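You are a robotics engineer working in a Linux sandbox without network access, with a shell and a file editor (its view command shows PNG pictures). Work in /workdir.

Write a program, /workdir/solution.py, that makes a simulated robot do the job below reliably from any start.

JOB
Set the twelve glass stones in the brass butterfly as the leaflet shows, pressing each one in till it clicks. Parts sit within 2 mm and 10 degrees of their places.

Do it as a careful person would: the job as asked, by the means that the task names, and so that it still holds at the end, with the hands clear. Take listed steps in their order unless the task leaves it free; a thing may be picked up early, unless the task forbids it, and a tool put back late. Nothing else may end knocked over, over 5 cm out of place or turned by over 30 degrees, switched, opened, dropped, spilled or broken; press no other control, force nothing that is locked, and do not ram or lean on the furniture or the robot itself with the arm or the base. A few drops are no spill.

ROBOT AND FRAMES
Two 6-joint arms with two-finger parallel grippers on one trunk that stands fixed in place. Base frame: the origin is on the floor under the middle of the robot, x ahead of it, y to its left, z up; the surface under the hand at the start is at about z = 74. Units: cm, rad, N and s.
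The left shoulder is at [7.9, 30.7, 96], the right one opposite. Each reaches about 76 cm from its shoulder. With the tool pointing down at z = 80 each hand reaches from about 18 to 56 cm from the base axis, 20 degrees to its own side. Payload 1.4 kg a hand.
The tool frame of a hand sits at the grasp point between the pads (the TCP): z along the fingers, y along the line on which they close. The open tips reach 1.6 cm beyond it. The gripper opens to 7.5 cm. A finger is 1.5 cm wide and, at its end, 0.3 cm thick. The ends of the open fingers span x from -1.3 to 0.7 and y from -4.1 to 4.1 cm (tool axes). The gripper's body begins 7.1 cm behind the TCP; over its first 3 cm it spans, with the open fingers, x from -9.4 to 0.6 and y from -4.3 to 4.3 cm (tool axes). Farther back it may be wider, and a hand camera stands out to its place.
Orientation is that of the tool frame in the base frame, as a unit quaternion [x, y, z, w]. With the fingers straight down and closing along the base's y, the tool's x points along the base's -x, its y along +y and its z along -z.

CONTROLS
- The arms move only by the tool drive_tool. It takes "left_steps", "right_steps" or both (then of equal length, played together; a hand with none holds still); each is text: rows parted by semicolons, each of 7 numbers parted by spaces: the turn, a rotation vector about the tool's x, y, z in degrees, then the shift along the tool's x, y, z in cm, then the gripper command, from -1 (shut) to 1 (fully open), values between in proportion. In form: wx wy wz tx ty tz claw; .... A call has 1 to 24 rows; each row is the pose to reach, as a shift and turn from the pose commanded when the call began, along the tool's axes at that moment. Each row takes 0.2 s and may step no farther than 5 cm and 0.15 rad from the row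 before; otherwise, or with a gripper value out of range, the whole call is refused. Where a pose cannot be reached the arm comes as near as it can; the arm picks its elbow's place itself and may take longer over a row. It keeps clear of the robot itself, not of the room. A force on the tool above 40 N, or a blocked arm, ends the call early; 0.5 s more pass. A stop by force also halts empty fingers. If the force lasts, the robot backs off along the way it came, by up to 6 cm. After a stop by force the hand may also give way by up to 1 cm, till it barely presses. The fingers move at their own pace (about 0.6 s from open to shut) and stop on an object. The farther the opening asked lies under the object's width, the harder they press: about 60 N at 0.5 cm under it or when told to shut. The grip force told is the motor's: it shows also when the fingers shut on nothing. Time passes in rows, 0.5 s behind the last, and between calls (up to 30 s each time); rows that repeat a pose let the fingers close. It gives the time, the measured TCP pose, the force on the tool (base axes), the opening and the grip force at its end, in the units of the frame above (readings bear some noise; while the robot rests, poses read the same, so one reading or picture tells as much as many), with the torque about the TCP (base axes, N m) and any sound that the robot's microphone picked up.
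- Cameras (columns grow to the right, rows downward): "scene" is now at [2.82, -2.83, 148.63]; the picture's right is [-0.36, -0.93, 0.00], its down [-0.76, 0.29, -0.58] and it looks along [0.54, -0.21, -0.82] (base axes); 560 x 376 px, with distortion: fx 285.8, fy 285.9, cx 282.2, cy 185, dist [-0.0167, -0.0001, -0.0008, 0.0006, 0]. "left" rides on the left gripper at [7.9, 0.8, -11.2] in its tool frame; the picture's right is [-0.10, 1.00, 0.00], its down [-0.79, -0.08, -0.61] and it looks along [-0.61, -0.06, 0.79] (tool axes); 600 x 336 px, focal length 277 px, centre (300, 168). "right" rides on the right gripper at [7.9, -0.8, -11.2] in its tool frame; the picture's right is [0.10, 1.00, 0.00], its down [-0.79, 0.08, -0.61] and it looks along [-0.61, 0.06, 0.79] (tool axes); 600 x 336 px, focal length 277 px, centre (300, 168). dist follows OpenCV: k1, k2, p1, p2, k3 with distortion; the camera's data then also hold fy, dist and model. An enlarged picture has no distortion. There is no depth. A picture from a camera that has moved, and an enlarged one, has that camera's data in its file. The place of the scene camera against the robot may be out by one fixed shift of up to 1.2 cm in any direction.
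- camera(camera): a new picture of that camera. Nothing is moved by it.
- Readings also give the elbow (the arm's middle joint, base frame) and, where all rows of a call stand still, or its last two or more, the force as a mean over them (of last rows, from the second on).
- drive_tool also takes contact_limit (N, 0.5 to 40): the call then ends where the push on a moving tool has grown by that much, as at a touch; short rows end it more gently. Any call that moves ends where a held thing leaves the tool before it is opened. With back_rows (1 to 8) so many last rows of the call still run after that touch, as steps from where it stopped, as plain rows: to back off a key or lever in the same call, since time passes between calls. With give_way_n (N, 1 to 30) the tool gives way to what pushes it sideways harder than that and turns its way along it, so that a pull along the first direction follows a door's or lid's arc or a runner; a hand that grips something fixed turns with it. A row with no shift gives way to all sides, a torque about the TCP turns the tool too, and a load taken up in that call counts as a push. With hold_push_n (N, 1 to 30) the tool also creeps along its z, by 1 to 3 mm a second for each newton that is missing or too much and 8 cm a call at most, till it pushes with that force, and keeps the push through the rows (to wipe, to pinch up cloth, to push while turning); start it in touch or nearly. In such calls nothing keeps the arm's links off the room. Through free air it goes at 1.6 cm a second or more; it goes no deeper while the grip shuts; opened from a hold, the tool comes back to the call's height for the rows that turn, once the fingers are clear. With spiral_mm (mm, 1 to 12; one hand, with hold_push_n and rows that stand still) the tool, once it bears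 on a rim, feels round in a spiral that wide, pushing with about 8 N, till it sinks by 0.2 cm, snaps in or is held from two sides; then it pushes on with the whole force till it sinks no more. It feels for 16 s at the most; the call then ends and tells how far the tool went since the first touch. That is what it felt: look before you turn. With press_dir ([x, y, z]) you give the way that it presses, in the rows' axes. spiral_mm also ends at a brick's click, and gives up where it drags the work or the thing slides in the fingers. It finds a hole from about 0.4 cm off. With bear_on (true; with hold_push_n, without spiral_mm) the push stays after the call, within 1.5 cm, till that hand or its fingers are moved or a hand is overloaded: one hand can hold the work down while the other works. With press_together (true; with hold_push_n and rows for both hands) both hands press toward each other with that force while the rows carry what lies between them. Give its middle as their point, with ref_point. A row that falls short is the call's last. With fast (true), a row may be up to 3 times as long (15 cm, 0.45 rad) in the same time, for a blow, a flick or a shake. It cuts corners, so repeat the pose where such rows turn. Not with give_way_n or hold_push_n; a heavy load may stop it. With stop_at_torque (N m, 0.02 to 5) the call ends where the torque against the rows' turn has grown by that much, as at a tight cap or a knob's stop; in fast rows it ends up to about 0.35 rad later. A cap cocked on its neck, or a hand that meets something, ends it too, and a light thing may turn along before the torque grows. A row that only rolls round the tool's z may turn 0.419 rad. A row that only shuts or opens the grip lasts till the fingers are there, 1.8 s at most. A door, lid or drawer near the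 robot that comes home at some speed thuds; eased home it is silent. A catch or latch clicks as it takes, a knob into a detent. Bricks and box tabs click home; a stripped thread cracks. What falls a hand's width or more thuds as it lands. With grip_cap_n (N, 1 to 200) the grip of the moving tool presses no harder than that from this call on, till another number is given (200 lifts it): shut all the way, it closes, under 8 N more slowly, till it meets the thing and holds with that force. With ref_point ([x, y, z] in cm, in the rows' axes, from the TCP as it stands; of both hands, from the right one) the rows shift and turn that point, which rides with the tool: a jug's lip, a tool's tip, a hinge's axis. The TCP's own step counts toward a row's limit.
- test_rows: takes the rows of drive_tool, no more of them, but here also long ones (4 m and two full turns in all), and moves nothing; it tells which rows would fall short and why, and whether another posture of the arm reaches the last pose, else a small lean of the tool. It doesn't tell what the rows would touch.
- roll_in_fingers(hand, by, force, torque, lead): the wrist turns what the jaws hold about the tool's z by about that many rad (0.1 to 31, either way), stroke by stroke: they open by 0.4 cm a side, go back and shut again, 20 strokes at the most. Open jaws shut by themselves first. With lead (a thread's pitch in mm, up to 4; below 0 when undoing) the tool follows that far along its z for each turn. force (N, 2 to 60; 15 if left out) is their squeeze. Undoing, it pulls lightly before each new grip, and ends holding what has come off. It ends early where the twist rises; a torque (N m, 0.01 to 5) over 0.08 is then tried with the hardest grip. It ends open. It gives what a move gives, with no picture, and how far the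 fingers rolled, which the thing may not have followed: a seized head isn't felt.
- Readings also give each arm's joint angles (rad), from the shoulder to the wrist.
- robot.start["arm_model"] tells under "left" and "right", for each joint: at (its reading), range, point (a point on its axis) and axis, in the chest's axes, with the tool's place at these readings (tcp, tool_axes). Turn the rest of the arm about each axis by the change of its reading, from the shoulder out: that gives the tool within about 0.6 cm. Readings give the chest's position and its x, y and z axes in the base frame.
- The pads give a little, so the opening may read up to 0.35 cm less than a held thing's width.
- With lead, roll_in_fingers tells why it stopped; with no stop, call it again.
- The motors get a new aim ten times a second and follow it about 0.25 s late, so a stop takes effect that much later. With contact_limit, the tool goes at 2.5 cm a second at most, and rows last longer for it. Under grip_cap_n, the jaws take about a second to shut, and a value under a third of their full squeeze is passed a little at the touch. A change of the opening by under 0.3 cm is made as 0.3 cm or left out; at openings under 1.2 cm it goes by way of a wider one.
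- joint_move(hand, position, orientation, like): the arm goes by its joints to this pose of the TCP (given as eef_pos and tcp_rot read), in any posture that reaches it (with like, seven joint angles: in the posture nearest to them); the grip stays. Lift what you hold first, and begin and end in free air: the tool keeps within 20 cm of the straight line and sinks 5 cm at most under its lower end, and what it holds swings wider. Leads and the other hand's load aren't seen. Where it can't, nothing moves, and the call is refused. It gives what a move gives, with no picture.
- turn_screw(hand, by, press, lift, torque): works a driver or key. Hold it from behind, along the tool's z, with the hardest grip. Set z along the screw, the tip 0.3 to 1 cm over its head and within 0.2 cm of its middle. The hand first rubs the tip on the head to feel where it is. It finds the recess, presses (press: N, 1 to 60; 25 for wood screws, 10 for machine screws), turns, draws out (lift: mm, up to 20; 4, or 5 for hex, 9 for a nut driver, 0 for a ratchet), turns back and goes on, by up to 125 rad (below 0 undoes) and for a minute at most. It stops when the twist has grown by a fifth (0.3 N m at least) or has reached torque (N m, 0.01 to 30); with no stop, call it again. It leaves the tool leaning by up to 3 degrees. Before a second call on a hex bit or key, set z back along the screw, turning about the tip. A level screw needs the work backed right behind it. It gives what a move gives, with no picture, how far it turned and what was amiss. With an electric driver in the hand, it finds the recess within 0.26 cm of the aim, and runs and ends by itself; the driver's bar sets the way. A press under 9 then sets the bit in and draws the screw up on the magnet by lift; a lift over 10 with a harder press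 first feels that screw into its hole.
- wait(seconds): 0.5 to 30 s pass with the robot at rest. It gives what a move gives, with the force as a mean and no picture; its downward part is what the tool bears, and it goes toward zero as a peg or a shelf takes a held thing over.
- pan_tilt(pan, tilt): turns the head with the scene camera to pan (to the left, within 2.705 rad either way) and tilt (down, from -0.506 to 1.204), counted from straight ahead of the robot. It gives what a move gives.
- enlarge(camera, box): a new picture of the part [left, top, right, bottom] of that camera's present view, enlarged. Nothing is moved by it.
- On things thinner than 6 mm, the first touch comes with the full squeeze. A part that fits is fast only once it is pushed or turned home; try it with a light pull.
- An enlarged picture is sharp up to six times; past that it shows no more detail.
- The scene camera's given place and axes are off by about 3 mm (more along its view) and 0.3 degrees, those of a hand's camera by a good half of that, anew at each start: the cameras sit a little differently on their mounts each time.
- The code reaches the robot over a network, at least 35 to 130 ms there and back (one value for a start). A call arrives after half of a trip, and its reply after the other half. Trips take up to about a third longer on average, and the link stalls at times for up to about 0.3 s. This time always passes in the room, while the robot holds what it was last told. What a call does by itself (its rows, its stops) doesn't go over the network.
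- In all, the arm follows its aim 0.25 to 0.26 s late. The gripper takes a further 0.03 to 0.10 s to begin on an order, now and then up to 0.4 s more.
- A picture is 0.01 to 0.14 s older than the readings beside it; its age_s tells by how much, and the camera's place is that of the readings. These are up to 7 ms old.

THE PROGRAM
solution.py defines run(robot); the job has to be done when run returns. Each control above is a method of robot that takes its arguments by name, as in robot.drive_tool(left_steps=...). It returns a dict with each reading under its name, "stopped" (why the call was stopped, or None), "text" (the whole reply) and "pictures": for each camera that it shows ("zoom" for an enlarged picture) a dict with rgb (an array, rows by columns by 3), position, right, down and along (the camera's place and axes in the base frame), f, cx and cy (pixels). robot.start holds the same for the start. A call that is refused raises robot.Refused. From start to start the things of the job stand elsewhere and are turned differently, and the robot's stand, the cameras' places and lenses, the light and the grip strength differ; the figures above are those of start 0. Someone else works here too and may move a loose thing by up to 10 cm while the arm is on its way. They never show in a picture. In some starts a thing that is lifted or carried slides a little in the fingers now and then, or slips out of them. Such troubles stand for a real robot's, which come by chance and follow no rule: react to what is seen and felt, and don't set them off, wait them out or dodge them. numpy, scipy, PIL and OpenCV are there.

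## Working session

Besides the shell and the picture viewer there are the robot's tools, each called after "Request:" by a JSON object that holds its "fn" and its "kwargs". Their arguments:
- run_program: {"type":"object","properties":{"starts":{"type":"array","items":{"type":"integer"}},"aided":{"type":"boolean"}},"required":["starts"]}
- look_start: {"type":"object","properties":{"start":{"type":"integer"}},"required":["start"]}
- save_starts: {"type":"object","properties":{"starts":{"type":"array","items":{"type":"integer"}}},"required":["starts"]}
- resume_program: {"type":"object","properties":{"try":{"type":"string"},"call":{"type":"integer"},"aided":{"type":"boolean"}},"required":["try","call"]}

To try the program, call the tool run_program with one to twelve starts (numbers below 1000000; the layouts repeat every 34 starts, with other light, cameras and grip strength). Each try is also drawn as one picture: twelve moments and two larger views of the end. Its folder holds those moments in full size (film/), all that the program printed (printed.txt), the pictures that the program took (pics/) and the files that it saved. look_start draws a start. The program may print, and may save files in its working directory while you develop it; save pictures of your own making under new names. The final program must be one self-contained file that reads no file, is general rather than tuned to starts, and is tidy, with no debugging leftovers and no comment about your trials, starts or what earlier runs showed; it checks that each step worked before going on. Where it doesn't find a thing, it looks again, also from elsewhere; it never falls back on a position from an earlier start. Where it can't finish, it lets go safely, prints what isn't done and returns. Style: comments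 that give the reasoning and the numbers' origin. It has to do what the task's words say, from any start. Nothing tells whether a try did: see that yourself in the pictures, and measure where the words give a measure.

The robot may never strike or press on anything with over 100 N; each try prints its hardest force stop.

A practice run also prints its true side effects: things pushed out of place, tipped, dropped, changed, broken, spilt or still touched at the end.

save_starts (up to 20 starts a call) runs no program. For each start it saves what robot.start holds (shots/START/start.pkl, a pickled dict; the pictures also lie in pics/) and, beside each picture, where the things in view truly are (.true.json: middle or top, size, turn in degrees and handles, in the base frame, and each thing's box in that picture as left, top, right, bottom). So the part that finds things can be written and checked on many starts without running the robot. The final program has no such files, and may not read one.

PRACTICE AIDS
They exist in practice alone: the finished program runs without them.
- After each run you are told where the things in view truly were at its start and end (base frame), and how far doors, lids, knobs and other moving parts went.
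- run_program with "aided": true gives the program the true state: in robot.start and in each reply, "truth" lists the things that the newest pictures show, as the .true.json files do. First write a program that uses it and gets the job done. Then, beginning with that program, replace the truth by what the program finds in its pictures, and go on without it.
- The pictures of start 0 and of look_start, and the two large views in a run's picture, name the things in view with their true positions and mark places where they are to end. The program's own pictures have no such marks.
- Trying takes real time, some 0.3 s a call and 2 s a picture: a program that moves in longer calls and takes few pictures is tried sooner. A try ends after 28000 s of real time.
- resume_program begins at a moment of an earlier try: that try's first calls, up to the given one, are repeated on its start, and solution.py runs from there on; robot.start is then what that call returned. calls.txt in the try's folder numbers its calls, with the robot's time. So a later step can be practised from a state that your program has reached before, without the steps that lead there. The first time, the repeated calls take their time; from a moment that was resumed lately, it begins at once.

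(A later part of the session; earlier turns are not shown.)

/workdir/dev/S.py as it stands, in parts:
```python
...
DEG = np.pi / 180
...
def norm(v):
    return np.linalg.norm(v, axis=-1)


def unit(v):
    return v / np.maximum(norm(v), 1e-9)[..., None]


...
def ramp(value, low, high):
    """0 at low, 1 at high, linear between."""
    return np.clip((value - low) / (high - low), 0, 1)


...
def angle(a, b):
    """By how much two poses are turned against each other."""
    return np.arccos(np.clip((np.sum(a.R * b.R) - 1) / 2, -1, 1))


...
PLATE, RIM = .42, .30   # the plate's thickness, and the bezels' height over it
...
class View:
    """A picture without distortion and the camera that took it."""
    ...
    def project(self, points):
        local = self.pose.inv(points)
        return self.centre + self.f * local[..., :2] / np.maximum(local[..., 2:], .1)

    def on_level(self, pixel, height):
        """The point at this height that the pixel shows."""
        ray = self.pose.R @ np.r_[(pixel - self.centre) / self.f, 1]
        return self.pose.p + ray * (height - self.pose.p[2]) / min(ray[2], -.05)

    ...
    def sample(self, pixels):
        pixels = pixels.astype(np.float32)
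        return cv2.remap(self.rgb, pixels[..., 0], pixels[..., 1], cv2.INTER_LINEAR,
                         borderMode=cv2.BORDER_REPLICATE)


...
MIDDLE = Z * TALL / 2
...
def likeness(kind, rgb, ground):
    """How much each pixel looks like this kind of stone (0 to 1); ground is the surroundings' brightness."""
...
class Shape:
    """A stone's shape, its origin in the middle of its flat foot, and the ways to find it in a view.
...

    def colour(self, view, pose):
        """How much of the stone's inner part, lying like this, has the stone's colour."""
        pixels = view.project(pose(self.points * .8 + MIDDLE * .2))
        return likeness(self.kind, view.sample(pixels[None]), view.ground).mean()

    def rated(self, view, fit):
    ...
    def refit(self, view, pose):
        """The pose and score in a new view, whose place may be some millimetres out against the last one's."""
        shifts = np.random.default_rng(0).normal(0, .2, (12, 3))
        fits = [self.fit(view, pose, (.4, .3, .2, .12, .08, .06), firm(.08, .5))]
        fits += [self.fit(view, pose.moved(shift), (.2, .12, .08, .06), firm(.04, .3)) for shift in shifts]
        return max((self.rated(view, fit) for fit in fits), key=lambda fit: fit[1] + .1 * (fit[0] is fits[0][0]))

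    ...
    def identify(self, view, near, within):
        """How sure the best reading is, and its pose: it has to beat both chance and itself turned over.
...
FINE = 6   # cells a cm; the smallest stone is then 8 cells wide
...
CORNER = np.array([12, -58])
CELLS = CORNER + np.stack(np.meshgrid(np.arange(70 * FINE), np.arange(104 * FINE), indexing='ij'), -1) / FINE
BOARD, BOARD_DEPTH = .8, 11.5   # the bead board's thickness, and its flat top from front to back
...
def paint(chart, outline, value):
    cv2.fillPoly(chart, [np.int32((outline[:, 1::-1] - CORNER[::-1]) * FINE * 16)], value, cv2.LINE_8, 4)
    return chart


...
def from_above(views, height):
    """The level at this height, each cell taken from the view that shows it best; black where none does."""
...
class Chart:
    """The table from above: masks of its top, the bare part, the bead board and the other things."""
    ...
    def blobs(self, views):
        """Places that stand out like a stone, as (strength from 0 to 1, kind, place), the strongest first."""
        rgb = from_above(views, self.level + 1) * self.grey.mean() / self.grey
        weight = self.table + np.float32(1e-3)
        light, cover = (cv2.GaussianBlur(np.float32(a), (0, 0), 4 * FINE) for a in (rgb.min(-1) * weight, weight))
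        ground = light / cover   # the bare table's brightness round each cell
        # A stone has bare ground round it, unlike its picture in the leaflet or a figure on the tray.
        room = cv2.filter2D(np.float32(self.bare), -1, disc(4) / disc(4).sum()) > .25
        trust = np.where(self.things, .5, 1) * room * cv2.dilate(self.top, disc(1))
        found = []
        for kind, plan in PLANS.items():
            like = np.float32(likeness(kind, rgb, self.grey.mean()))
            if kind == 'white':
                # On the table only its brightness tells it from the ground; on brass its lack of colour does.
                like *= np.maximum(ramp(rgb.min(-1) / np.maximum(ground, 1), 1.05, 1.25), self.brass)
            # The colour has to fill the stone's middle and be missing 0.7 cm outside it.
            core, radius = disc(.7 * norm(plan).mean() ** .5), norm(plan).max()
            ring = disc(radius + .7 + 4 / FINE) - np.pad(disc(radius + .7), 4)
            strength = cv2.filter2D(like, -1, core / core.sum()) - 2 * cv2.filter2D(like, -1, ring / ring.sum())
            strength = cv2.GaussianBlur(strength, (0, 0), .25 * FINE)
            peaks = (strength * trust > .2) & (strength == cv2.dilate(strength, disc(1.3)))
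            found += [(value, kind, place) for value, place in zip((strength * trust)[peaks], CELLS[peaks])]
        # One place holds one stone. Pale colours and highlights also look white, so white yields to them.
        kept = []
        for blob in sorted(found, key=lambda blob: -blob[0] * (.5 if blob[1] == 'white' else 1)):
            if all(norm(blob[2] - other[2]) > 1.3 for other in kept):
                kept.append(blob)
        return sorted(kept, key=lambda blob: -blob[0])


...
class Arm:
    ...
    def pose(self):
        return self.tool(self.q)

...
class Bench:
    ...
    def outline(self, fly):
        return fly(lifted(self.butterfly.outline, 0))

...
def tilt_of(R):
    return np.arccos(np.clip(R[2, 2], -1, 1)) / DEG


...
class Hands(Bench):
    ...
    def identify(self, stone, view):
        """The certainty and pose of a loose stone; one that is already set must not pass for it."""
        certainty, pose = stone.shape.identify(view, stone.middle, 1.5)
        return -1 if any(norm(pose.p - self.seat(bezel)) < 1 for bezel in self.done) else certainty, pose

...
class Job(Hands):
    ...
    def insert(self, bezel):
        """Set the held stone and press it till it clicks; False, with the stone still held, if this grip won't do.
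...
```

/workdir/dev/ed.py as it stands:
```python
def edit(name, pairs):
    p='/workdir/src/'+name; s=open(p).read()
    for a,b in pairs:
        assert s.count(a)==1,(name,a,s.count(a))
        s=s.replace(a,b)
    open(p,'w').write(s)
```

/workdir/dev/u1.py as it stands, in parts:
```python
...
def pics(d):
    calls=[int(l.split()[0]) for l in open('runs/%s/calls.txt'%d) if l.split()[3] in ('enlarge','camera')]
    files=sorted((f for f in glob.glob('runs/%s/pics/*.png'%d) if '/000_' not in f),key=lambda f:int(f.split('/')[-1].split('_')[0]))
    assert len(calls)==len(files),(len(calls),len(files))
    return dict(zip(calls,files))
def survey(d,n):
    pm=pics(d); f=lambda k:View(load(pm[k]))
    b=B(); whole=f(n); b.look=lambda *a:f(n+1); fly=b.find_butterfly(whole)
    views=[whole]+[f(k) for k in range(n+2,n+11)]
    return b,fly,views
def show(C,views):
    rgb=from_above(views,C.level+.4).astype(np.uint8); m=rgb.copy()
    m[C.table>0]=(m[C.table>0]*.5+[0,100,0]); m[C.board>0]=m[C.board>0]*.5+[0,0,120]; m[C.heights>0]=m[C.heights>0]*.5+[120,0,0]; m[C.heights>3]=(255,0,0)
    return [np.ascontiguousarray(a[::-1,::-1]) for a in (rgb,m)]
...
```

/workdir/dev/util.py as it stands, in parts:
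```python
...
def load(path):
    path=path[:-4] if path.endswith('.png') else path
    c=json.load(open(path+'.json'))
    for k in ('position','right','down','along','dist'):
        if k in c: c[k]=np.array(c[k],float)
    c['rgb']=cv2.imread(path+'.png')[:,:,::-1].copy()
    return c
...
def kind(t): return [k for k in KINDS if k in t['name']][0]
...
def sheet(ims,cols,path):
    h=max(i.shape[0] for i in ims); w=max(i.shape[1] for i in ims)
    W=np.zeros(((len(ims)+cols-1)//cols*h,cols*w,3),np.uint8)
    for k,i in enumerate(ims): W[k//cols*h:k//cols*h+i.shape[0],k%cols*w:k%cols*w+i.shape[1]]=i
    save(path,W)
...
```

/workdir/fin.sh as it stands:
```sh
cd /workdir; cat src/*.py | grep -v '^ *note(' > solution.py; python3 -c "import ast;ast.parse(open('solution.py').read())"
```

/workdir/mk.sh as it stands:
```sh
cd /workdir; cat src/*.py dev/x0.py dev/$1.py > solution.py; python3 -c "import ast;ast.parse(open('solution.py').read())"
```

```bash
cd /workdir && cat dev/ed.py && python3 - <<'E'
import sys; sys.path.insert(0,'dev')
from ed import edit
edit('36_chart',[("""BOARD, BOARD_DEPTH = .8, 11.5   # the bead board's thickness, and its flat top from front to back
""","""BOARD = .8                    # the bead board's thickness,
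BOARD_TOP = np.array([36, 11.5])   # and its flat top; the even patch that it makes is 0.5 cm smaller
"""),
("""        The table is the largest patch that is nearly grey, with others of its colour; paper is brighter,
        and the board is both brighter and yellower.
""","""        The table is the largest patch that is nearly grey, with others of its colour; paper is brighter.
        The board is both brighter and yellower; where strong light bleaches it, its size gives it away.
"""),
("""            if abs(red - blue) < .08 and abs(green - blue) < .06 and -.3 < green < .1:
                (table if area > 200 else scraps)[mask] = 1
            elif .13 < red - blue < .45 and .08 < green - blue < .3 and red > 0 and area > 150:
                # The robot's own front may hide the board's near part, so it is drawn from its far side.
                a, b = sorted(cv2.boxPoints(cv2.minAreaRect(np.float32(CELLS[mask]))), key=lambda p: p[0])[2:]
                depth = unit(a - b)[::-1] * [1, -1] * np.sign(b[1] - a[1]) * (BOARD_DEPTH - .5)
                paint(board, np.array([a, b, b + depth, a + depth]), 1)
""","""            box, (length, depth) = cv2.minAreaRect(np.float32(CELLS[mask])), BOARD_TOP - .5
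            sized = abs(max(box[1]) - length) < 1 and min(box[1]) < depth + 1 and area > .6 * length * depth
            if sized or .13 < red - blue < .45 and .08 < green - blue < .3 and red > 0 and area > 150:
                # The robot's own front may hide the board's near part, so it is drawn from its far side.
                a, b = sorted(cv2.boxPoints(box), key=lambda p: p[0])[2:]
                forward = unit(a - b)[::-1] * [1, -1] * np.sign(b[1] - a[1]) * depth
                paint(board, np.array([a, b, b + forward, a + forward]), 1)
            elif abs(red - blue) < .08 and abs(green - blue) < .06 and -.3 < green < .1:
                (table if area > 200 else scraps)[mask] = 1
""")])
edit('60_job',[("shape.colour(view, again) < .25:","shape.colour(view, again) < .1:")])
E
sed -i 's/^BOARD = .8                    # the bead/BOARD = .8                         # the bead/' src/36_chart.py; grep -n "^BOARD" src/36_chart.py; sh fin.sh; cp solution.py dev/S.py; python3 dev/u1.py 026_start108:5 026_start111:5 | cut -c1-700; python3 - <<'E'
import sys; sys.path.insert(0,'dev')
from u1 import *
pm=pics('026_start108'); sh=Shape('black'); old=S.likeness
def like(kind,rgb,ground):
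    hue, strength, value = np.moveaxis(cv2.cvtColor(np.float32(rgb), cv2.COLOR_RGB2HSV), -1, 0); v=value/ground
    return ramp(v,.7,.45)*np.maximum(ramp(strength,.75,.5),ramp(v,.35,.25))
for n in (40,66,92,118):
    v=View(load(pm[n])); S.likeness=like; c,pose=sh.identify(v,v.on_level(v.size/2,75.2),1.5); S.likeness=old
    a,s=sh.refit(v,pose); print(n,tilt_of(pose.R).round(),'colour %.2f'%sh.colour(v,pose),'refit %.2f %.2f'%(s,sh.colour(v,a)),angle(a,pose)/DEG)
E
```

```text
def edit(name, pairs):
    p='/workdir/src/'+name; s=open(p).read()
    for a,b in pairs:
        assert s.count(a)==1,(name,a,s.count(a))
        s=s.replace(a,b)
    open(p,'w').write(s)
9:BOARD, BOARD_DEPTH = .8, 11.5   # the bead board's thickness, and its flat top from front to back
026_start108:5 [ 64.739 -19.246  74.008] [232.664 225.094 206.762] board 0.0 [(0.99, 'green', [65.7, -18.7]), (0.98, 'blue', [33.3, -20.8]), (0.95, 'black', [67.3, -12.2]), (0.95, 'red', [31.8, -6.5]), (0.94, 'white', [61.7, -14.2]), (0.92, 'red', [41.5, -35.3]), (0.91, 'purple', [35.7, -41.0]), (0.49, 'green', [45.8, -30.8]), (0.33, 'pink', [51.2, -18.2]), (0.27, 'black', [30.0, -32.8]), (0.26, 'black', [42.0, 30.0]), (0.23, 'black', [54.0, 31.8]), (0.22, 'black', [75.2, 34.2]), (0.21, 'black', [49.3, 2.5]), (0.2, 'black', [42.2, 12.0])]
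026_start111:5 [ 46.4   -27.329  73.541] [181.094 176.969 162.722] board 427.75 [(0.98, 'green', [44.5, -9.5]), (0.98, 'green', [35.8, 10.3]), (0.98, 'purple', [49.8, -9.3]), (0.97, 'blue', [43.0, -24.0]), (0.96, 'pink', [33.0, -29.2]), (0.96, 'red', [34.8, -23.2]), (0.96, 'pink', [36.0, -5.5]), (0.96, 'red', [31.0, -39.5]), (0.95, 'black', [48.2, -17.2]), (0.94, 'blue', [47.5, -0.8]), (0.74, 'white', [41.8, -4.0]), (0.74, 'white', [27.5, 0.5]), (0.49, 'black', [18.2, -50.0]), (0.38, 'white', [16.0, -54.3]), (0.34, 'black', [41.7, -23.2]), (0.34, 'white', [16.8, -58.0])]
40 91.0 colour 0.07 refit 0.05 0.09 1.3432043365432658
66 89.0 colour 0.14 refit 0.08 0.14 0.27129227446390597
92 89.0 colour 0.15 refit 0.08 0.15 0.2492022888445522
118 89.0 colour 0.15 refit 0.05 0.12 1.330338700227291Traceback (most recent call last):
  File "<stdin>", line 3, in <module>
  File "/workdir/dev/ed.py", line 2, in edit
    p='/workdir/src/'+name; s=open(p).read()
                              ~~~~^^^
FileNotFoundError: [Errno 2] No such file or directory: '/workdir/src/36_chart'
```

View /workdir/v/a.png

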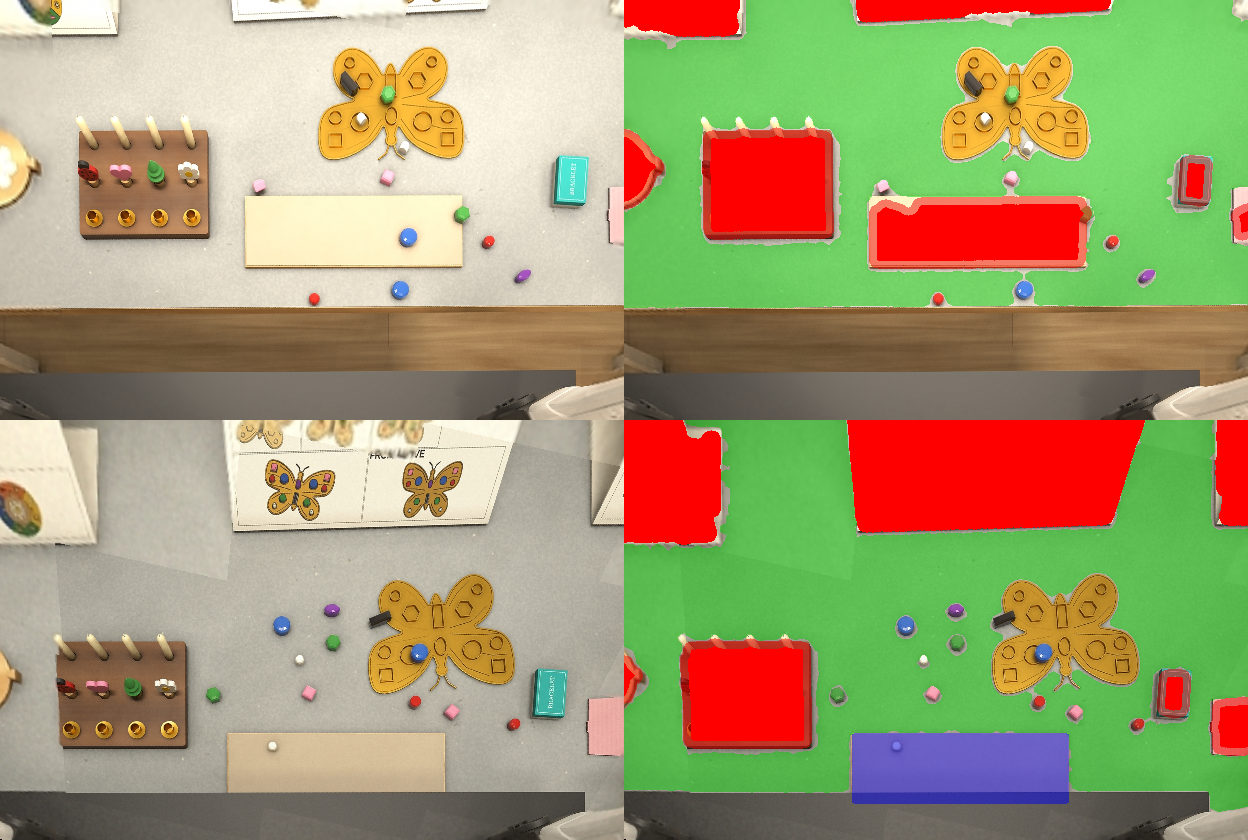

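```bash
cd /workdir && python3 - <<'E'
import sys; sys.path.insert(0,'dev')
from ed import edit
edit('36_chart.py',[("""BOARD, BOARD_DEPTH = .8, 11.5   # the bead board's thickness, and its flat top from front to back
""","""BOARD, BOARD_TOP = .8, (35.5, 11)   # the bead board's thickness, and the even patch that its top makes in a chart
"""),
("""        The table is the largest patch that is nearly grey, with others of its colour; paper is brighter,
        and the board is both brighter and yellower.
""","""        The table is the largest patch that is nearly grey, with others of its colour; paper is brighter.
        The board is both brighter and yellower; where strong light bleaches it, its size gives it away.
"""),
("""            if abs(red - blue) < .08 and abs(green - blue) < .06 and -.3 < green < .1:
                (table if area > 200 else scraps)[mask] = 1
            elif .13 < red - blue < .45 and .08 < green - blue < .3 and red > 0 and area > 150:
                # The robot's own front may hide the board's near part, so it is drawn from its far side.
                a, b = sorted(cv2.boxPoints(cv2.minAreaRect(np.float32(CELLS[mask]))), key=lambda p: p[0])[2:]
                depth = unit(a - b)[::-1] * [1, -1] * np.sign(b[1] - a[1]) * (BOARD_DEPTH - .5)
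                paint(board, np.array([a, b, b + depth, a + depth]), 1)
""","""            box, (length, depth) = cv2.minAreaRect(np.float32(CELLS[mask])), BOARD_TOP
            sized = abs(max(box[1]) - length) < 1 and min(box[1]) < depth + 1 and area > .6 * length * depth
            if sized or (.13 < red - blue < .45 and .08 < green - blue < .3 and red > 0 and area > 150):
                # The robot's own front may hide the board's near part, so it is drawn from its far side.
                a, b = sorted(cv2.boxPoints(box), key=lambda p: p[0])[2:]
                forward = unit(a - b)[::-1] * [1, -1] * np.sign(b[1] - a[1]) * depth
                paint(board, np.array([a, b, b + forward, a + forward]), 1)
            elif abs(red - blue) < .08 and abs(green - blue) < .06 and -.3 < green < .1:
                (table if area > 200 else scraps)[mask] = 1
""")])
edit('30_stones.py',[("""    def colour(self, view, pose):
        \"\"\"How much of the stone's inner part, lying like this, has the stone's colour.\"\"\"
        pixels = view.project(pose(self.points * .8 + MIDDLE * .2))
        return likeness(self.kind, view.sample(pixels[None]), view.ground).mean()
""","""    def colour(self, view, pose, lenient=False):
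        \"\"\"How much of the stone's inner part, lying like this, has the stone's colour.

        Black can take on the hue of what it mirrors, so leniently anything dark passes for it.
        \"\"\"
        rgb = view.sample(view.project(pose(self.points * .8 + MIDDLE * .2))[None])
        if lenient and self.kind == 'black':
            rgb[:] = rgb.max(-1, keepdims=True)
        return likeness(self.kind, rgb, view.ground).mean()
""")])
edit('60_job.py',[("shape.colour(view, again) < .25:","shape.colour(view, again, lenient=True) < .25:")])
E
sh fin.sh; cp solution.py dev/S.py; python3 dev/u1.py 026_start108:5 026_start108:559 | cut -c1-700; python3 - <<'E'
import sys; sys.path.insert(0,'dev')
from u1 import *
b,fly,views=survey('026_start108',5); C=Chart(views,fly.p[2]-PLATE,b.outline(fly))
rgb=from_above(views,C.level+1)
for p in ((51.5,-18.4),(50.3,2.7),(56.8,-21.3),(61.7,-14.2)):
    i=np.int32((np.array(p)-CORNER)*FINE); print(p); print(rgb[i[0]-4:i[0]+5:2,i[1]-4:i[1]+5:2].round().astype(int).reshape(5,-1))
E
```

```text
026_start108:5 [ 64.739 -19.246  74.008] [232.664 225.094 206.762] board 427.75 [(0.99, 'green', [45.8, -30.8]), (0.99, 'green', [65.7, -18.7]), (0.98, 'blue', [33.3, -20.8]), (0.98, 'blue', [42.3, -22.2]), (0.95, 'black', [67.3, -12.2]), (0.95, 'red', [31.8, -6.5]), (0.94, 'white', [61.7, -14.2]), (0.92, 'red', [41.5, -35.3]), (0.91, 'purple', [35.7, -41.0]), (0.66, 'pink', [51.2, -18.2]), (0.42, 'black', [49.3, 2.5]), (0.27, 'black', [30.0, -32.8]), (0.26, 'black', [42.0, 30.0]), (0.23, 'black', [40.8, -21.3]), (0.23, 'black', [54.0, 31.8]), (0.22, 'black', [75.2, 34.2])]
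026_start108:559 [ 61.636 -20.826  73.999] [233.    225.406 207.   ] board 427.75 [(0.99, 'green', [45.8, -30.8]), (0.98, 'blue', [42.3, -22.2]), (0.95, 'red', [31.8, -6.5]), (0.94, 'blue', [58.8, -26.2]), (0.92, 'red', [41.5, -35.3]), (0.86, 'purple', [59.7, -20.8]), (0.82, 'green', [40.5, -49.8]), (0.69, 'black', [64.3, -21.0]), (0.65, 'pink', [50.2, -18.2]), (0.51, 'white', [36.2, -54.5]), (0.48, 'black', [39.5, -48.8]), (0.43, 'black', [49.3, 2.5]), (0.34, 'black', [57.3, -25.5]), (0.28, 'black', [30.0, -32.7]), (0.26, 'black', [42.0, 30.2]), (0.23, 'black', [40.8, -21.3])]
(51.5, -18.4)
[[159 146 134 174 103 107 164  97 100 148  89  91 136 106 100]
 [249 195 196 255 161 177 187 102 110 172 100 104 164  98 100]
 [248 187 202 255 205 224 249 164 183 252 155 171 209 118 128]
 [255 216 235 255 223 241 255 212 231 255 205 225 251 170 189]
 [254 219 238 255 229 246 255 227 245 255 225 244 255 212 227]]
(50.3, 2.7)
[[ 97  87  77  76  64  55  79  62  53 130  83  82 118 101  91]
 [101  83  75 161 102 104 243 170 184 255 202 220 212 161 163]
 [252 186 201 255 202 221 255 205 224 255 205 224 255 207 223]
 [255 206 224 255 207 226 254 207 225 255 208 227 254 208 226]
 [255 209 227 255 208 227 254 210 229 254 217 235 254 220 239]]
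(56.8, -21.3)
[[214 206 189 177 167 150 153 138 114 144 129 109 137 127 111]
 [193 187 170 253 241 216 175 155 124 166 148 119 148 131 108]
 [223 215 196 255 255 254 240 229 213 177 160 131 175 155 126]
 [255 255 247 255 255 255 255 255 255 255 255 253 255 252 236]
 [255 254 252 254 255 254 254 255 255 255 255 254 196 188 170]]
(61.7, -14.2)
[[185 134  44 180 157 120 183 162 126 252 238 206 160 126  73]
 [195 162 107 191 168 135 255 255 251 255 252 240 221 206 172]
 [233 224 197 255 255 251 255 255 255 255 255 255 253 247 225]
 [114  87  64 255 255 255 255 255 255 255 255 255 255 255 249]
 [130  86  12 246 239 228 254 254 254 255 255 255 246 238 227]]
```

View /workdir/v/a.png

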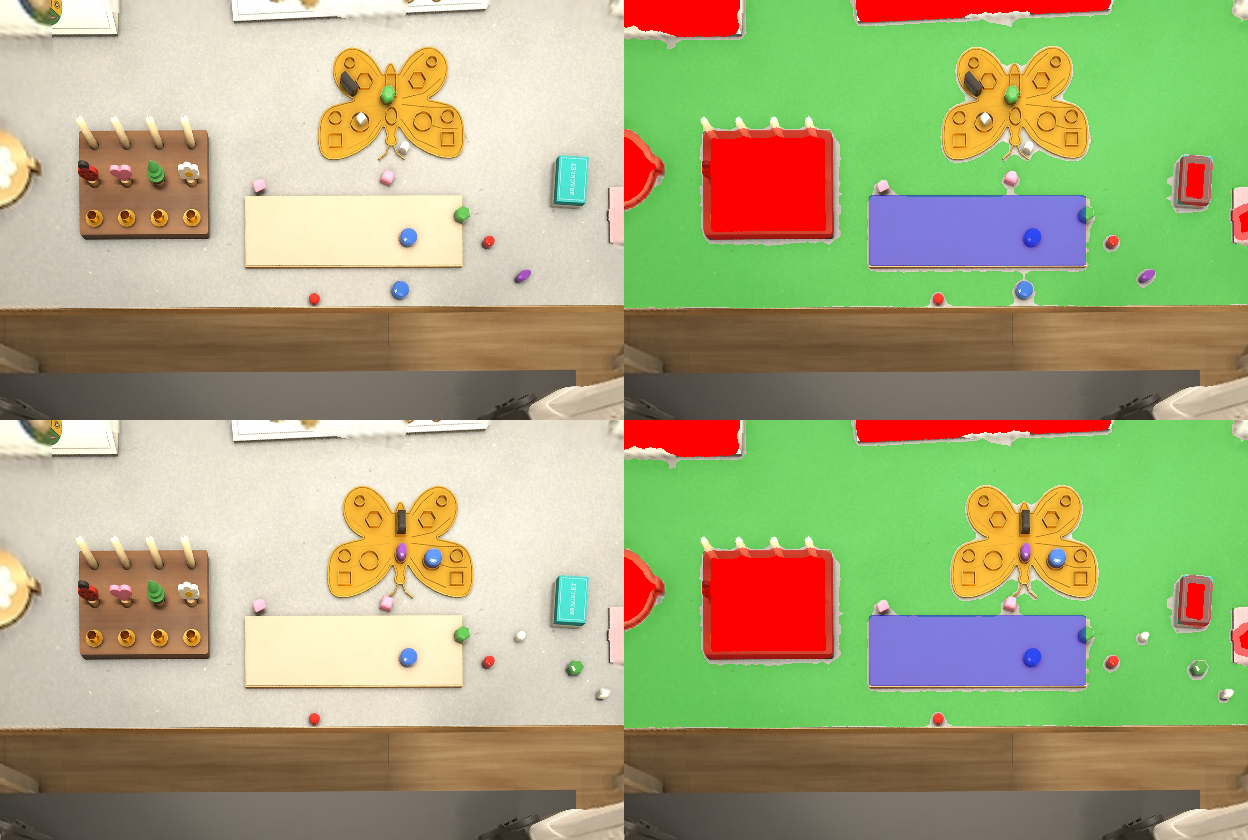

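```bash
cd /workdir && cat > dev/u8.py <<'E'
# blob strengths against the truth, with the pictures as they are and brightened
import sys,os; sys.path.insert(0,'dev')
from u1 import *
def first(d):
    L=[l.split() for l in open('runs/%s/calls.txt'%d)]
    return [int(l[0]) for l in L if l[3]=='camera'][0]+1
TR={}
for d in glob.glob('runs/02[2-5]_*'):
    L=pickle.load(open(d+'/log.pkl','rb')); T={}
    for l in L[:15]:
        for t in l[2].get('truth') or []:
            if 'stone' in t['name']: T[tuple(np.round(t['centre'][:2]))]=(kind(t),np.array(t['centre'][:2]))
    TR[int(d.split('start')[1])%34]=list(T.values())
def score(runs,bright=None):
    weak=[];false=[];n=0;nob=[]
    for d in runs:
        k=int(d.split('start')[1])%34
        if k not in TR: continue
        b,fly,views=survey(d,first(d))
        if bright:
            g=bright/Chart(views,fly.p[2]-PLATE,b.outline(fly)).grey.max()
            for v in views: v.rgb=np.clip(v.rgb*g,0,255).astype(np.float32)
        C=Chart(views,fly.p[2]-PLATE,b.outline(fly)); bl=C.blobs(views); used=set()
        if not 400<C.board.sum()/36<460: nob.append((d[9:],int(C.board.sum()/36)))
        for kd,p in TR[k]:
            m=[(s,i) for i,(s,kk,q) in enumerate(bl) if kk==kd and norm(q-p)<2.6]; n+=1
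            s=max(m)[0] if m else 0; used|={i for _,i in m}
            if s<.6: weak.append('%s:%s%.2f'%(d[9:],kd[:2],s))
        false+=['%s:%s%.2f'%(d[9:],kk[:2],s) for i,(s,kk,q) in enumerate(bl) if i not in used and s>.6]
    print(' bright',bright,'n',n,'weak',len(weak),'missed',sum(w.endswith('0.00') for w in weak),'false',len(false),'noboard',nob)
    print('  weak',*weak[:40]); print('  false',*false[:20])
if __name__=='__main__':
    runs=[d[5:] for d in sorted(glob.glob('runs/02[6-9]_*')+glob.glob('runs/024_*'))]
    for br in sys.argv[1:]: score(runs,int(br) or None)
E
python3 dev/u8.py 0 235 > /tmp/a0.txt 2>&1 &
python3 - <<'E'
import sys; sys.path.insert(0,'dev')
from ed import edit
edit('36_chart.py',[("""        rgb = from_above(views, self.level + 1) * self.grey.mean() / self.grey
""","""        rgb = from_above(views, self.level + 1)
        # In strong light pink's red and all of white are cut off at 255, a sixth or so below their due.
        rgb = (rgb + 40 * ramp(rgb, 247, 255)) * self.grey.mean() / self.grey
""")])
E
sleep 5; sh fin.sh; cp solution.py dev/S.py; python3 dev/u8.py 0 235 > /tmp/a1.txt 2>&1; wait; cat /tmp/a0.txt; echo; cat /tmp/a1.txt
```

```text
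 bright None n 227 weak 11 missed 2 false 0 noboard []
  weak 21:wh0.27 21:wh0.53 23:gr0.54 23:wh0.39 104:bl0.49 108:pi0.00 108:wh0.00 111:re0.48 112:wh0.54 113:pi0.47 113:wh0.33
  false
 bright 235 n 227 weak 57 missed 24 false 4 noboard [('18', 0), ('23', 0)]
  weak 18:pi0.00 18:pi0.44 18:wh0.54 18:wh0.25 20:pi0.49 20:wh0.00 21:wh0.00 21:wh0.00 22:pi0.52 22:wh0.22 22:wh0.42 23:pi0.55 23:gr0.00 23:wh0.00 23:wh0.50 24:pi0.48 24:pi0.00 24:wh0.00 25:wh0.22 28:pi0.43 28:wh0.00 28:wh0.44 102:pi0.57 102:pi0.50 102:wh0.33 102:wh0.00 103:pi0.35 103:wh0.00 104:bl0.49 104:pi0.42 104:wh0.47 104:wh0.00 105:pi0.52 105:pi0.00 105:wh0.00 105:wh0.00 106:pi0.35 106:wh0.36 106:wh0.31 107:pi0.30
  false 18:wh0.94 23:wh0.72 24:wh0.93 105:wh0.94

 bright None n 227 weak 3 missed 0 false 1 noboard []
  weak 23:gr0.54 104:bl0.49 111:re0.48
  false 113:pi0.64
 bright 235 n 227 weak 21 missed 5 false 4 noboard [('18', 0), ('23', 0)]
  weak 18:pi0.00 20:pi0.00 20:wh0.30 21:wh0.52 23:gr0.00 23:wh0.00 24:pi0.52 24:pi0.54 28:wh0.59 102:pi0.59 103:pi0.58 103:wh0.57 104:bl0.49 105:pi0.54 105:pi0.47 105:wh0.37 106:pi0.58 107:pi0.00 109:wh0.47 109:wh0.59 111:re0.47
  false 20:wh0.67 20:pu0.61 23:wh0.82 107:pu0.76
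```

```bash
cd /workdir && python3 - <<'E'
import sys; sys.path.insert(0,'dev')
from u8 import *
ims=[]
for d in ('024_start18','024_start23'):
    b,fly,views=survey(d,first(d)); g=235/Chart(views,fly.p[2]-PLATE,b.outline(fly)).grey.max()
    for v in views: v.rgb=np.clip(v.rgb*g,0,255).astype(np.float32)
    C=Chart(views,fly.p[2]-PLATE,b.outline(fly)); ims+=show(C,views); print(C.grey)
sheet(ims,2,'v/a.png')
E
```

```text
[237.098 234.921 221.574]
[254.981 245.629 236.99 ]
```

View /workdir/v/a.png

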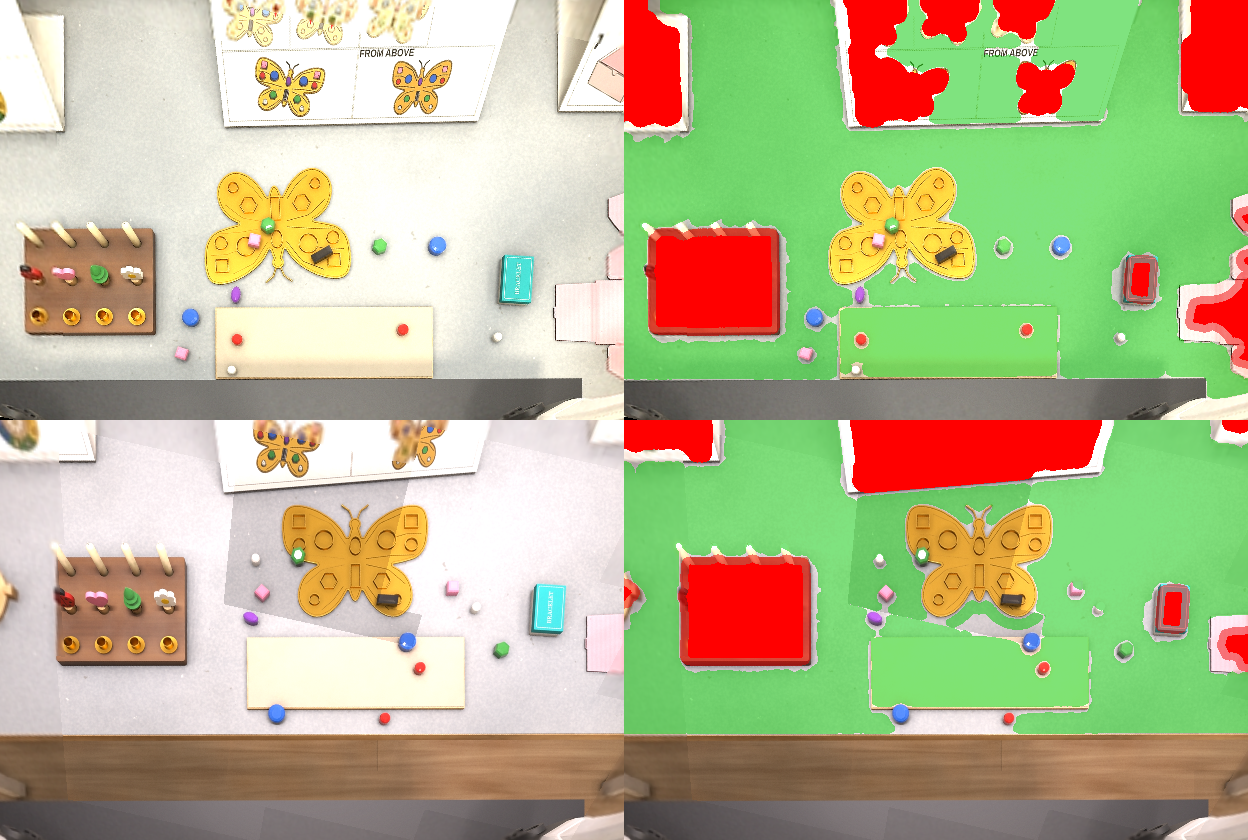

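```bash
cd /workdir && sh mk.sh x5 && grep -n "dev guard" solution.py | cut -c1-100
```

```text
1924:            if s.n>1700: raise RuntimeError('dev guard')
```

Request:
{"fn": "run_program", "kwargs": {"starts": [108,287,221,259,272,107,248,235], "aided": true}}

```text
start 108: the program ran to its end; ended at 1195 s after 806 calls; force stops 0; side effects: none; picture: runs/032_start108/film.png
truly, at the start (base frame, cm): brass butterfly middle [63.4, -20.3, 74.3], turned 90.0 degrees; oval purple stone middle [34.5, -41.9, 74.7], turned -145.0 degrees; long black stone middle [66.0, -13.2, 75.0], turned 1.0 degrees; large round blue stone middle [40.5, -22.8, 75.5], turned 169.0 degrees; large round blue stone middle [32.2, -21.6, 74.7], turned -10.0 degrees; square pink stone middle [49.4, 1.7, 75.1], turned 25.0 degrees; square pink stone middle [50.9, -19.6, 74.7], turned 155.0 degrees; medium round red stone middle [30.8, -7.3, 74.7], turned -2.0 degrees; medium round red stone middle [40.1, -36.2, 74.7], turned -163.0 degrees; six-sided green stone middle [44.2, -31.6, 75.5], turned -173.0 degrees; six-sided green stone middle [63.9, -19.5, 75.3], turned 41.0 degrees; small round white stone middle [60.3, -15.2, 75.0], turned -52.0 degrees; small round white stone middle [55.9, -22.4, 74.7], turned -117.0 degrees; brass candle holder middle [43.7, 28.4, 75.6], turned -90.0 degrees; ladybird figure middle [49.7, 28.4, 77.4], turned -90.0 degrees; brass candle holder middle [43.7, 23.1, 75.6], turned -90.0 degrees
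truly, at the end (base frame, cm): brass butterfly middle [63.5, -20.9, 74.3], turned 90.0 degrees; oval purple stone middle [61.4, -20.9, 75.0], turned -90.0 degrees; long black stone middle [66.4, -20.9, 75.0], turned -90.0 degrees; large round blue stone middle [60.3, -26.1, 75.0], turned -180.0 degrees; large round blue stone middle [60.4, -15.7, 75.0], turned -23.0 degrees; square pink stone middle [57.4, -11.6, 75.1], turned -1.0 degrees; square pink stone middle [57.3, -30.2, 75.1], turned 180.0 degrees; medium round red stone middle [61.2, -11.6, 75.0], turned -23.0 degrees; medium round red stone middle [61.1, -30.2, 75.0], turned -135.0 degrees; six-sided green stone middle [67.2, -16.6, 75.0], turned -151.0 degrees; six-sided green stone middle [67.1, -25.4, 75.0], turned 90.0 degrees; small round white stone middle [70.2, -27.8, 75.0], turned 157.0 degrees; small round white stone middle [70.3, -14.2, 75.0], turned -136.0 degrees; pink mailer left front ear middle [36.5, -67.7, 74.1], turned to -0.0 degrees (shut 90.0, open 0.0); pink mailer left inner wall middle [44.7, -59.6, 74.1], turned to -0.0 degrees (shut 90.0, open 0.0); pink mailer left wall top middle [44.7, -63.0, 74.1], turned to -0.0 degrees (shut 90.0, open 0.0)
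truly, parts that move: pink mailer left front ear turns from 90 (shut) to 0 (open) degrees: -0 at the start, -0 to -0 on the way, -0 at the end; pink mailer left inner wall turns from 90 (shut) to 0 (open) degrees: -0 at the start, -0 to -0 on the way, -0 at the end; pink mailer left wall top turns from 90 (shut) to 0 (open) degrees: -0 at the start, -0 to -0 on the way, -0 at the end
1.93 -0.  ] [-0.  -0.  -1.5]
#787   lag [ 1.49  1.7  -0.  ] [ 1.01  1.11 -1.5 ]
#788   lag [ 0.51  0.7  -0.  ] [ 2.    2.24 -1.5 ]
#789   lag [ 0.2   0.37 -0.  ] [ 2.51  2.93 -1.5 ]
#789   lag [ 0.2   0.37 -0.  ] [ 2.51  2.93 -1.5 ]
#796 butterfly 0.65 753 [ 64.9  -19.87  74.  ] 89.94001778621218
#806 off home [ 0.15 -0.62 -0.  ]
All twelve stones are set.
--------------------------------------------------------------------------------------------------------------------------------------------------------------------------------------------------------------------------------------------------------------------------------------------------------------------------------------------------------------------------------------------------------------------------------------------------------------------------------------------------------------------------------------------------------------------------------------------------------------------------------------------------------------------------------------------------------------------------------------------------------------------------------------------------------------------------------------------------------------------------------------------------------------------------------------------------------------------------------------------------------------------------------------------------------------------------------------------------------------------------------------------------------------------------------------------------------------------------------------------------------------------------------------------------------------------------------------------------------------------------------------------------------------------------------------------------------------------------------------------------------------------------------------------------------------------------------------------------------------------------------------------------------------------------------------------------------------------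----------------------------------------------------------------------------------------------------------------------------------------------------------------------------------------------------------------------------------------------------------------------------------------------------------------------------------------------------------------------------------------------------------------------------------------------------------------
END done 12 calls 806 real 1150 cpu 144

start 287: the program ran to its end; ended at 791 s after 522 calls; force stops 0; side effects: none; picture: runs/032_start287/film.png
truly, at the start (base frame, cm): brass butterfly middle [55.1, -19.2, 74.3], turned 87.0 degrees; oval purple stone middle [60.9, -2.5, 74.7], turned -29.0 degrees; long black stone middle [40.8, -29.3, 74.7], turned -110.0 degrees; large round blue stone middle [42.6, -21.0, 74.7], turned 157.0 degrees; large round blue stone middle [50.0, -14.4, 75.3], turned 85.0 degrees; square pink stone middle [29.9, 4.4, 75.5], turned 160.0 degrees; square pink stone middle [29.6, -22.0, 75.5], turned -35.0 degrees; medium round red stone middle [55.1, 3.3, 74.7], turned -112.0 degrees; medium round red stone middle [56.1, -3.3, 74.7], turned -149.0 degrees; six-sided green stone middle [55.0, -8.5, 75.0], turned 117.0 degrees; six-sided green stone middle [27.4, -17.3, 75.2], turned 84.0 degrees; small round white stone middle [50.9, -2.7, 74.7], turned -124.0 degrees; small round white stone middle [48.4, -28.0, 75.0], turned -92.0 degrees; brass candle holder middle [38.7, 38.4, 75.6], turned -90.0 degrees; brass candle holder middle [38.7, 33.1, 75.6], turned -90.0 degrees; ladybird figure middle [44.7, 38.4, 77.4], turned -90.0 degrees
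truly, at the end (base frame, cm): brass butterfly middle [54.9, -19.5, 74.3], turned 88.0 degrees; oval purple stone middle [52.7, -19.4, 75.0], turned -92.0 degrees; long black stone middle [57.7, -19.6, 75.0], turned -92.0 degrees; large round blue stone middle [51.5, -24.5, 75.0], turned 156.0 degrees; large round blue stone middle [51.9, -14.1, 75.0], turned 88.0 degrees; square pink stone middle [49.1, -9.9, 75.1], turned 87.0 degrees; square pink stone middle [48.4, -28.5, 75.1], turned -92.0 degrees; medium round red stone middle [52.9, -10.1, 75.0], turned -115.0 degrees; medium round red stone middle [52.2, -28.7, 75.0], turned -160.0 degrees; six-sided green stone middle [58.3, -24.0, 75.0], turned 148.0 degrees; six-sided green stone middle [58.7, -15.2, 75.0], turned 88.0 degrees; small round white stone middle [61.9, -12.9, 75.0], turned -137.0 degrees; small round white stone middle [61.3, -26.5, 75.0], turned -160.0 degrees; pink mailer left front ear middle [31.5, -57.8, 74.1], turned to -0.0 degrees (shut 90.0, open 0.0); pink mailer front wall middle [31.4, -68.0, 74.1], turned to 0.0 degrees (shut 90.0, open 0.0); pink mailer left wall top middle [39.7, -53.0, 74.1], turned to -0.0 degrees (shut 90.0, open 0.0)
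truly, parts that move: pink mailer left front ear turns from 90 (shut) to 0 (open) degrees: -0 at the start, -0 to -0 on the way, -0 at the end; pink mailer front wall turns from 90 (shut) to 0 (open) degrees: 0 at the start, 0 to 0 on the way, 0 at the end; pink mailer left outer wall turns from 90 (shut) to 0 (open) degrees: -0 at the start, -0 to -0 on the way, -0 at the end; pink mailer left inner wall turns from 90 (shut) to 0 (open) degrees: -0 at the start, -0 to -0 on the way, -0 at the end; pink mailer left wall top turns from 90 (shut) to 0 (open) degrees: -0 at the start, -0 to -0 on the way, -0 at the end
 -0.01  0.14]
#501    settled 0 [ 0.01 -0.03 -0.01] yaw -0.0
#502    worked [-0.16  0.1   0.06]
#503    press 10 False [-5.2, -1.7, 12.5] [-0.36  0.17 -0.2 ]
#504    press 16 True [-3.4, -0.9, 19.0] [-0.57 -0.07 -0.48]
#505   attempt 0 clicked True
#512 butterfly 0.49 735 [ 53.79 -19.73  74.05] 88.12430763493114
#522 off home None
All twelve stones are set.
----------------------------------------------------------------------------------------------------------------------------------------------------------------------------------------------------------------------------------------------------------------------------------------------------------------------------------------------------------------------------------------------------------------------------------------------------------------------------------------------------------------------------------------------------------------------------------------------------------------------------------------------------------------------------------------------------------------------------------------------------------------------------------------------------------------------------------------------------------------------------------------------------------------------------------------------------------------------------------------------------------------------------------------------------------------------------------------------------------------------------------------------------------------------------------------------------------------------------------------------------------------------------------------------------------------------------------------------------------------------------------------------------------------------------------------------------------------------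--------------------------------------------------------------------------------------------------------------------------------------------------------------------------------------------------------------------------------------------------------------------------------------------------------------------------------------------------------------------------------------------------------------------------------------------------------------------------------------------------------------------------------------------------------------------------------------------------------------------------------------------------------------------------------------------------------------
END done 12 calls 522 real 747 cpu 101

start 221: the program ran to its end; ended at 1019 s after 632 calls; force stops 0; side effects: none; picture: runs/032_start221/film.png
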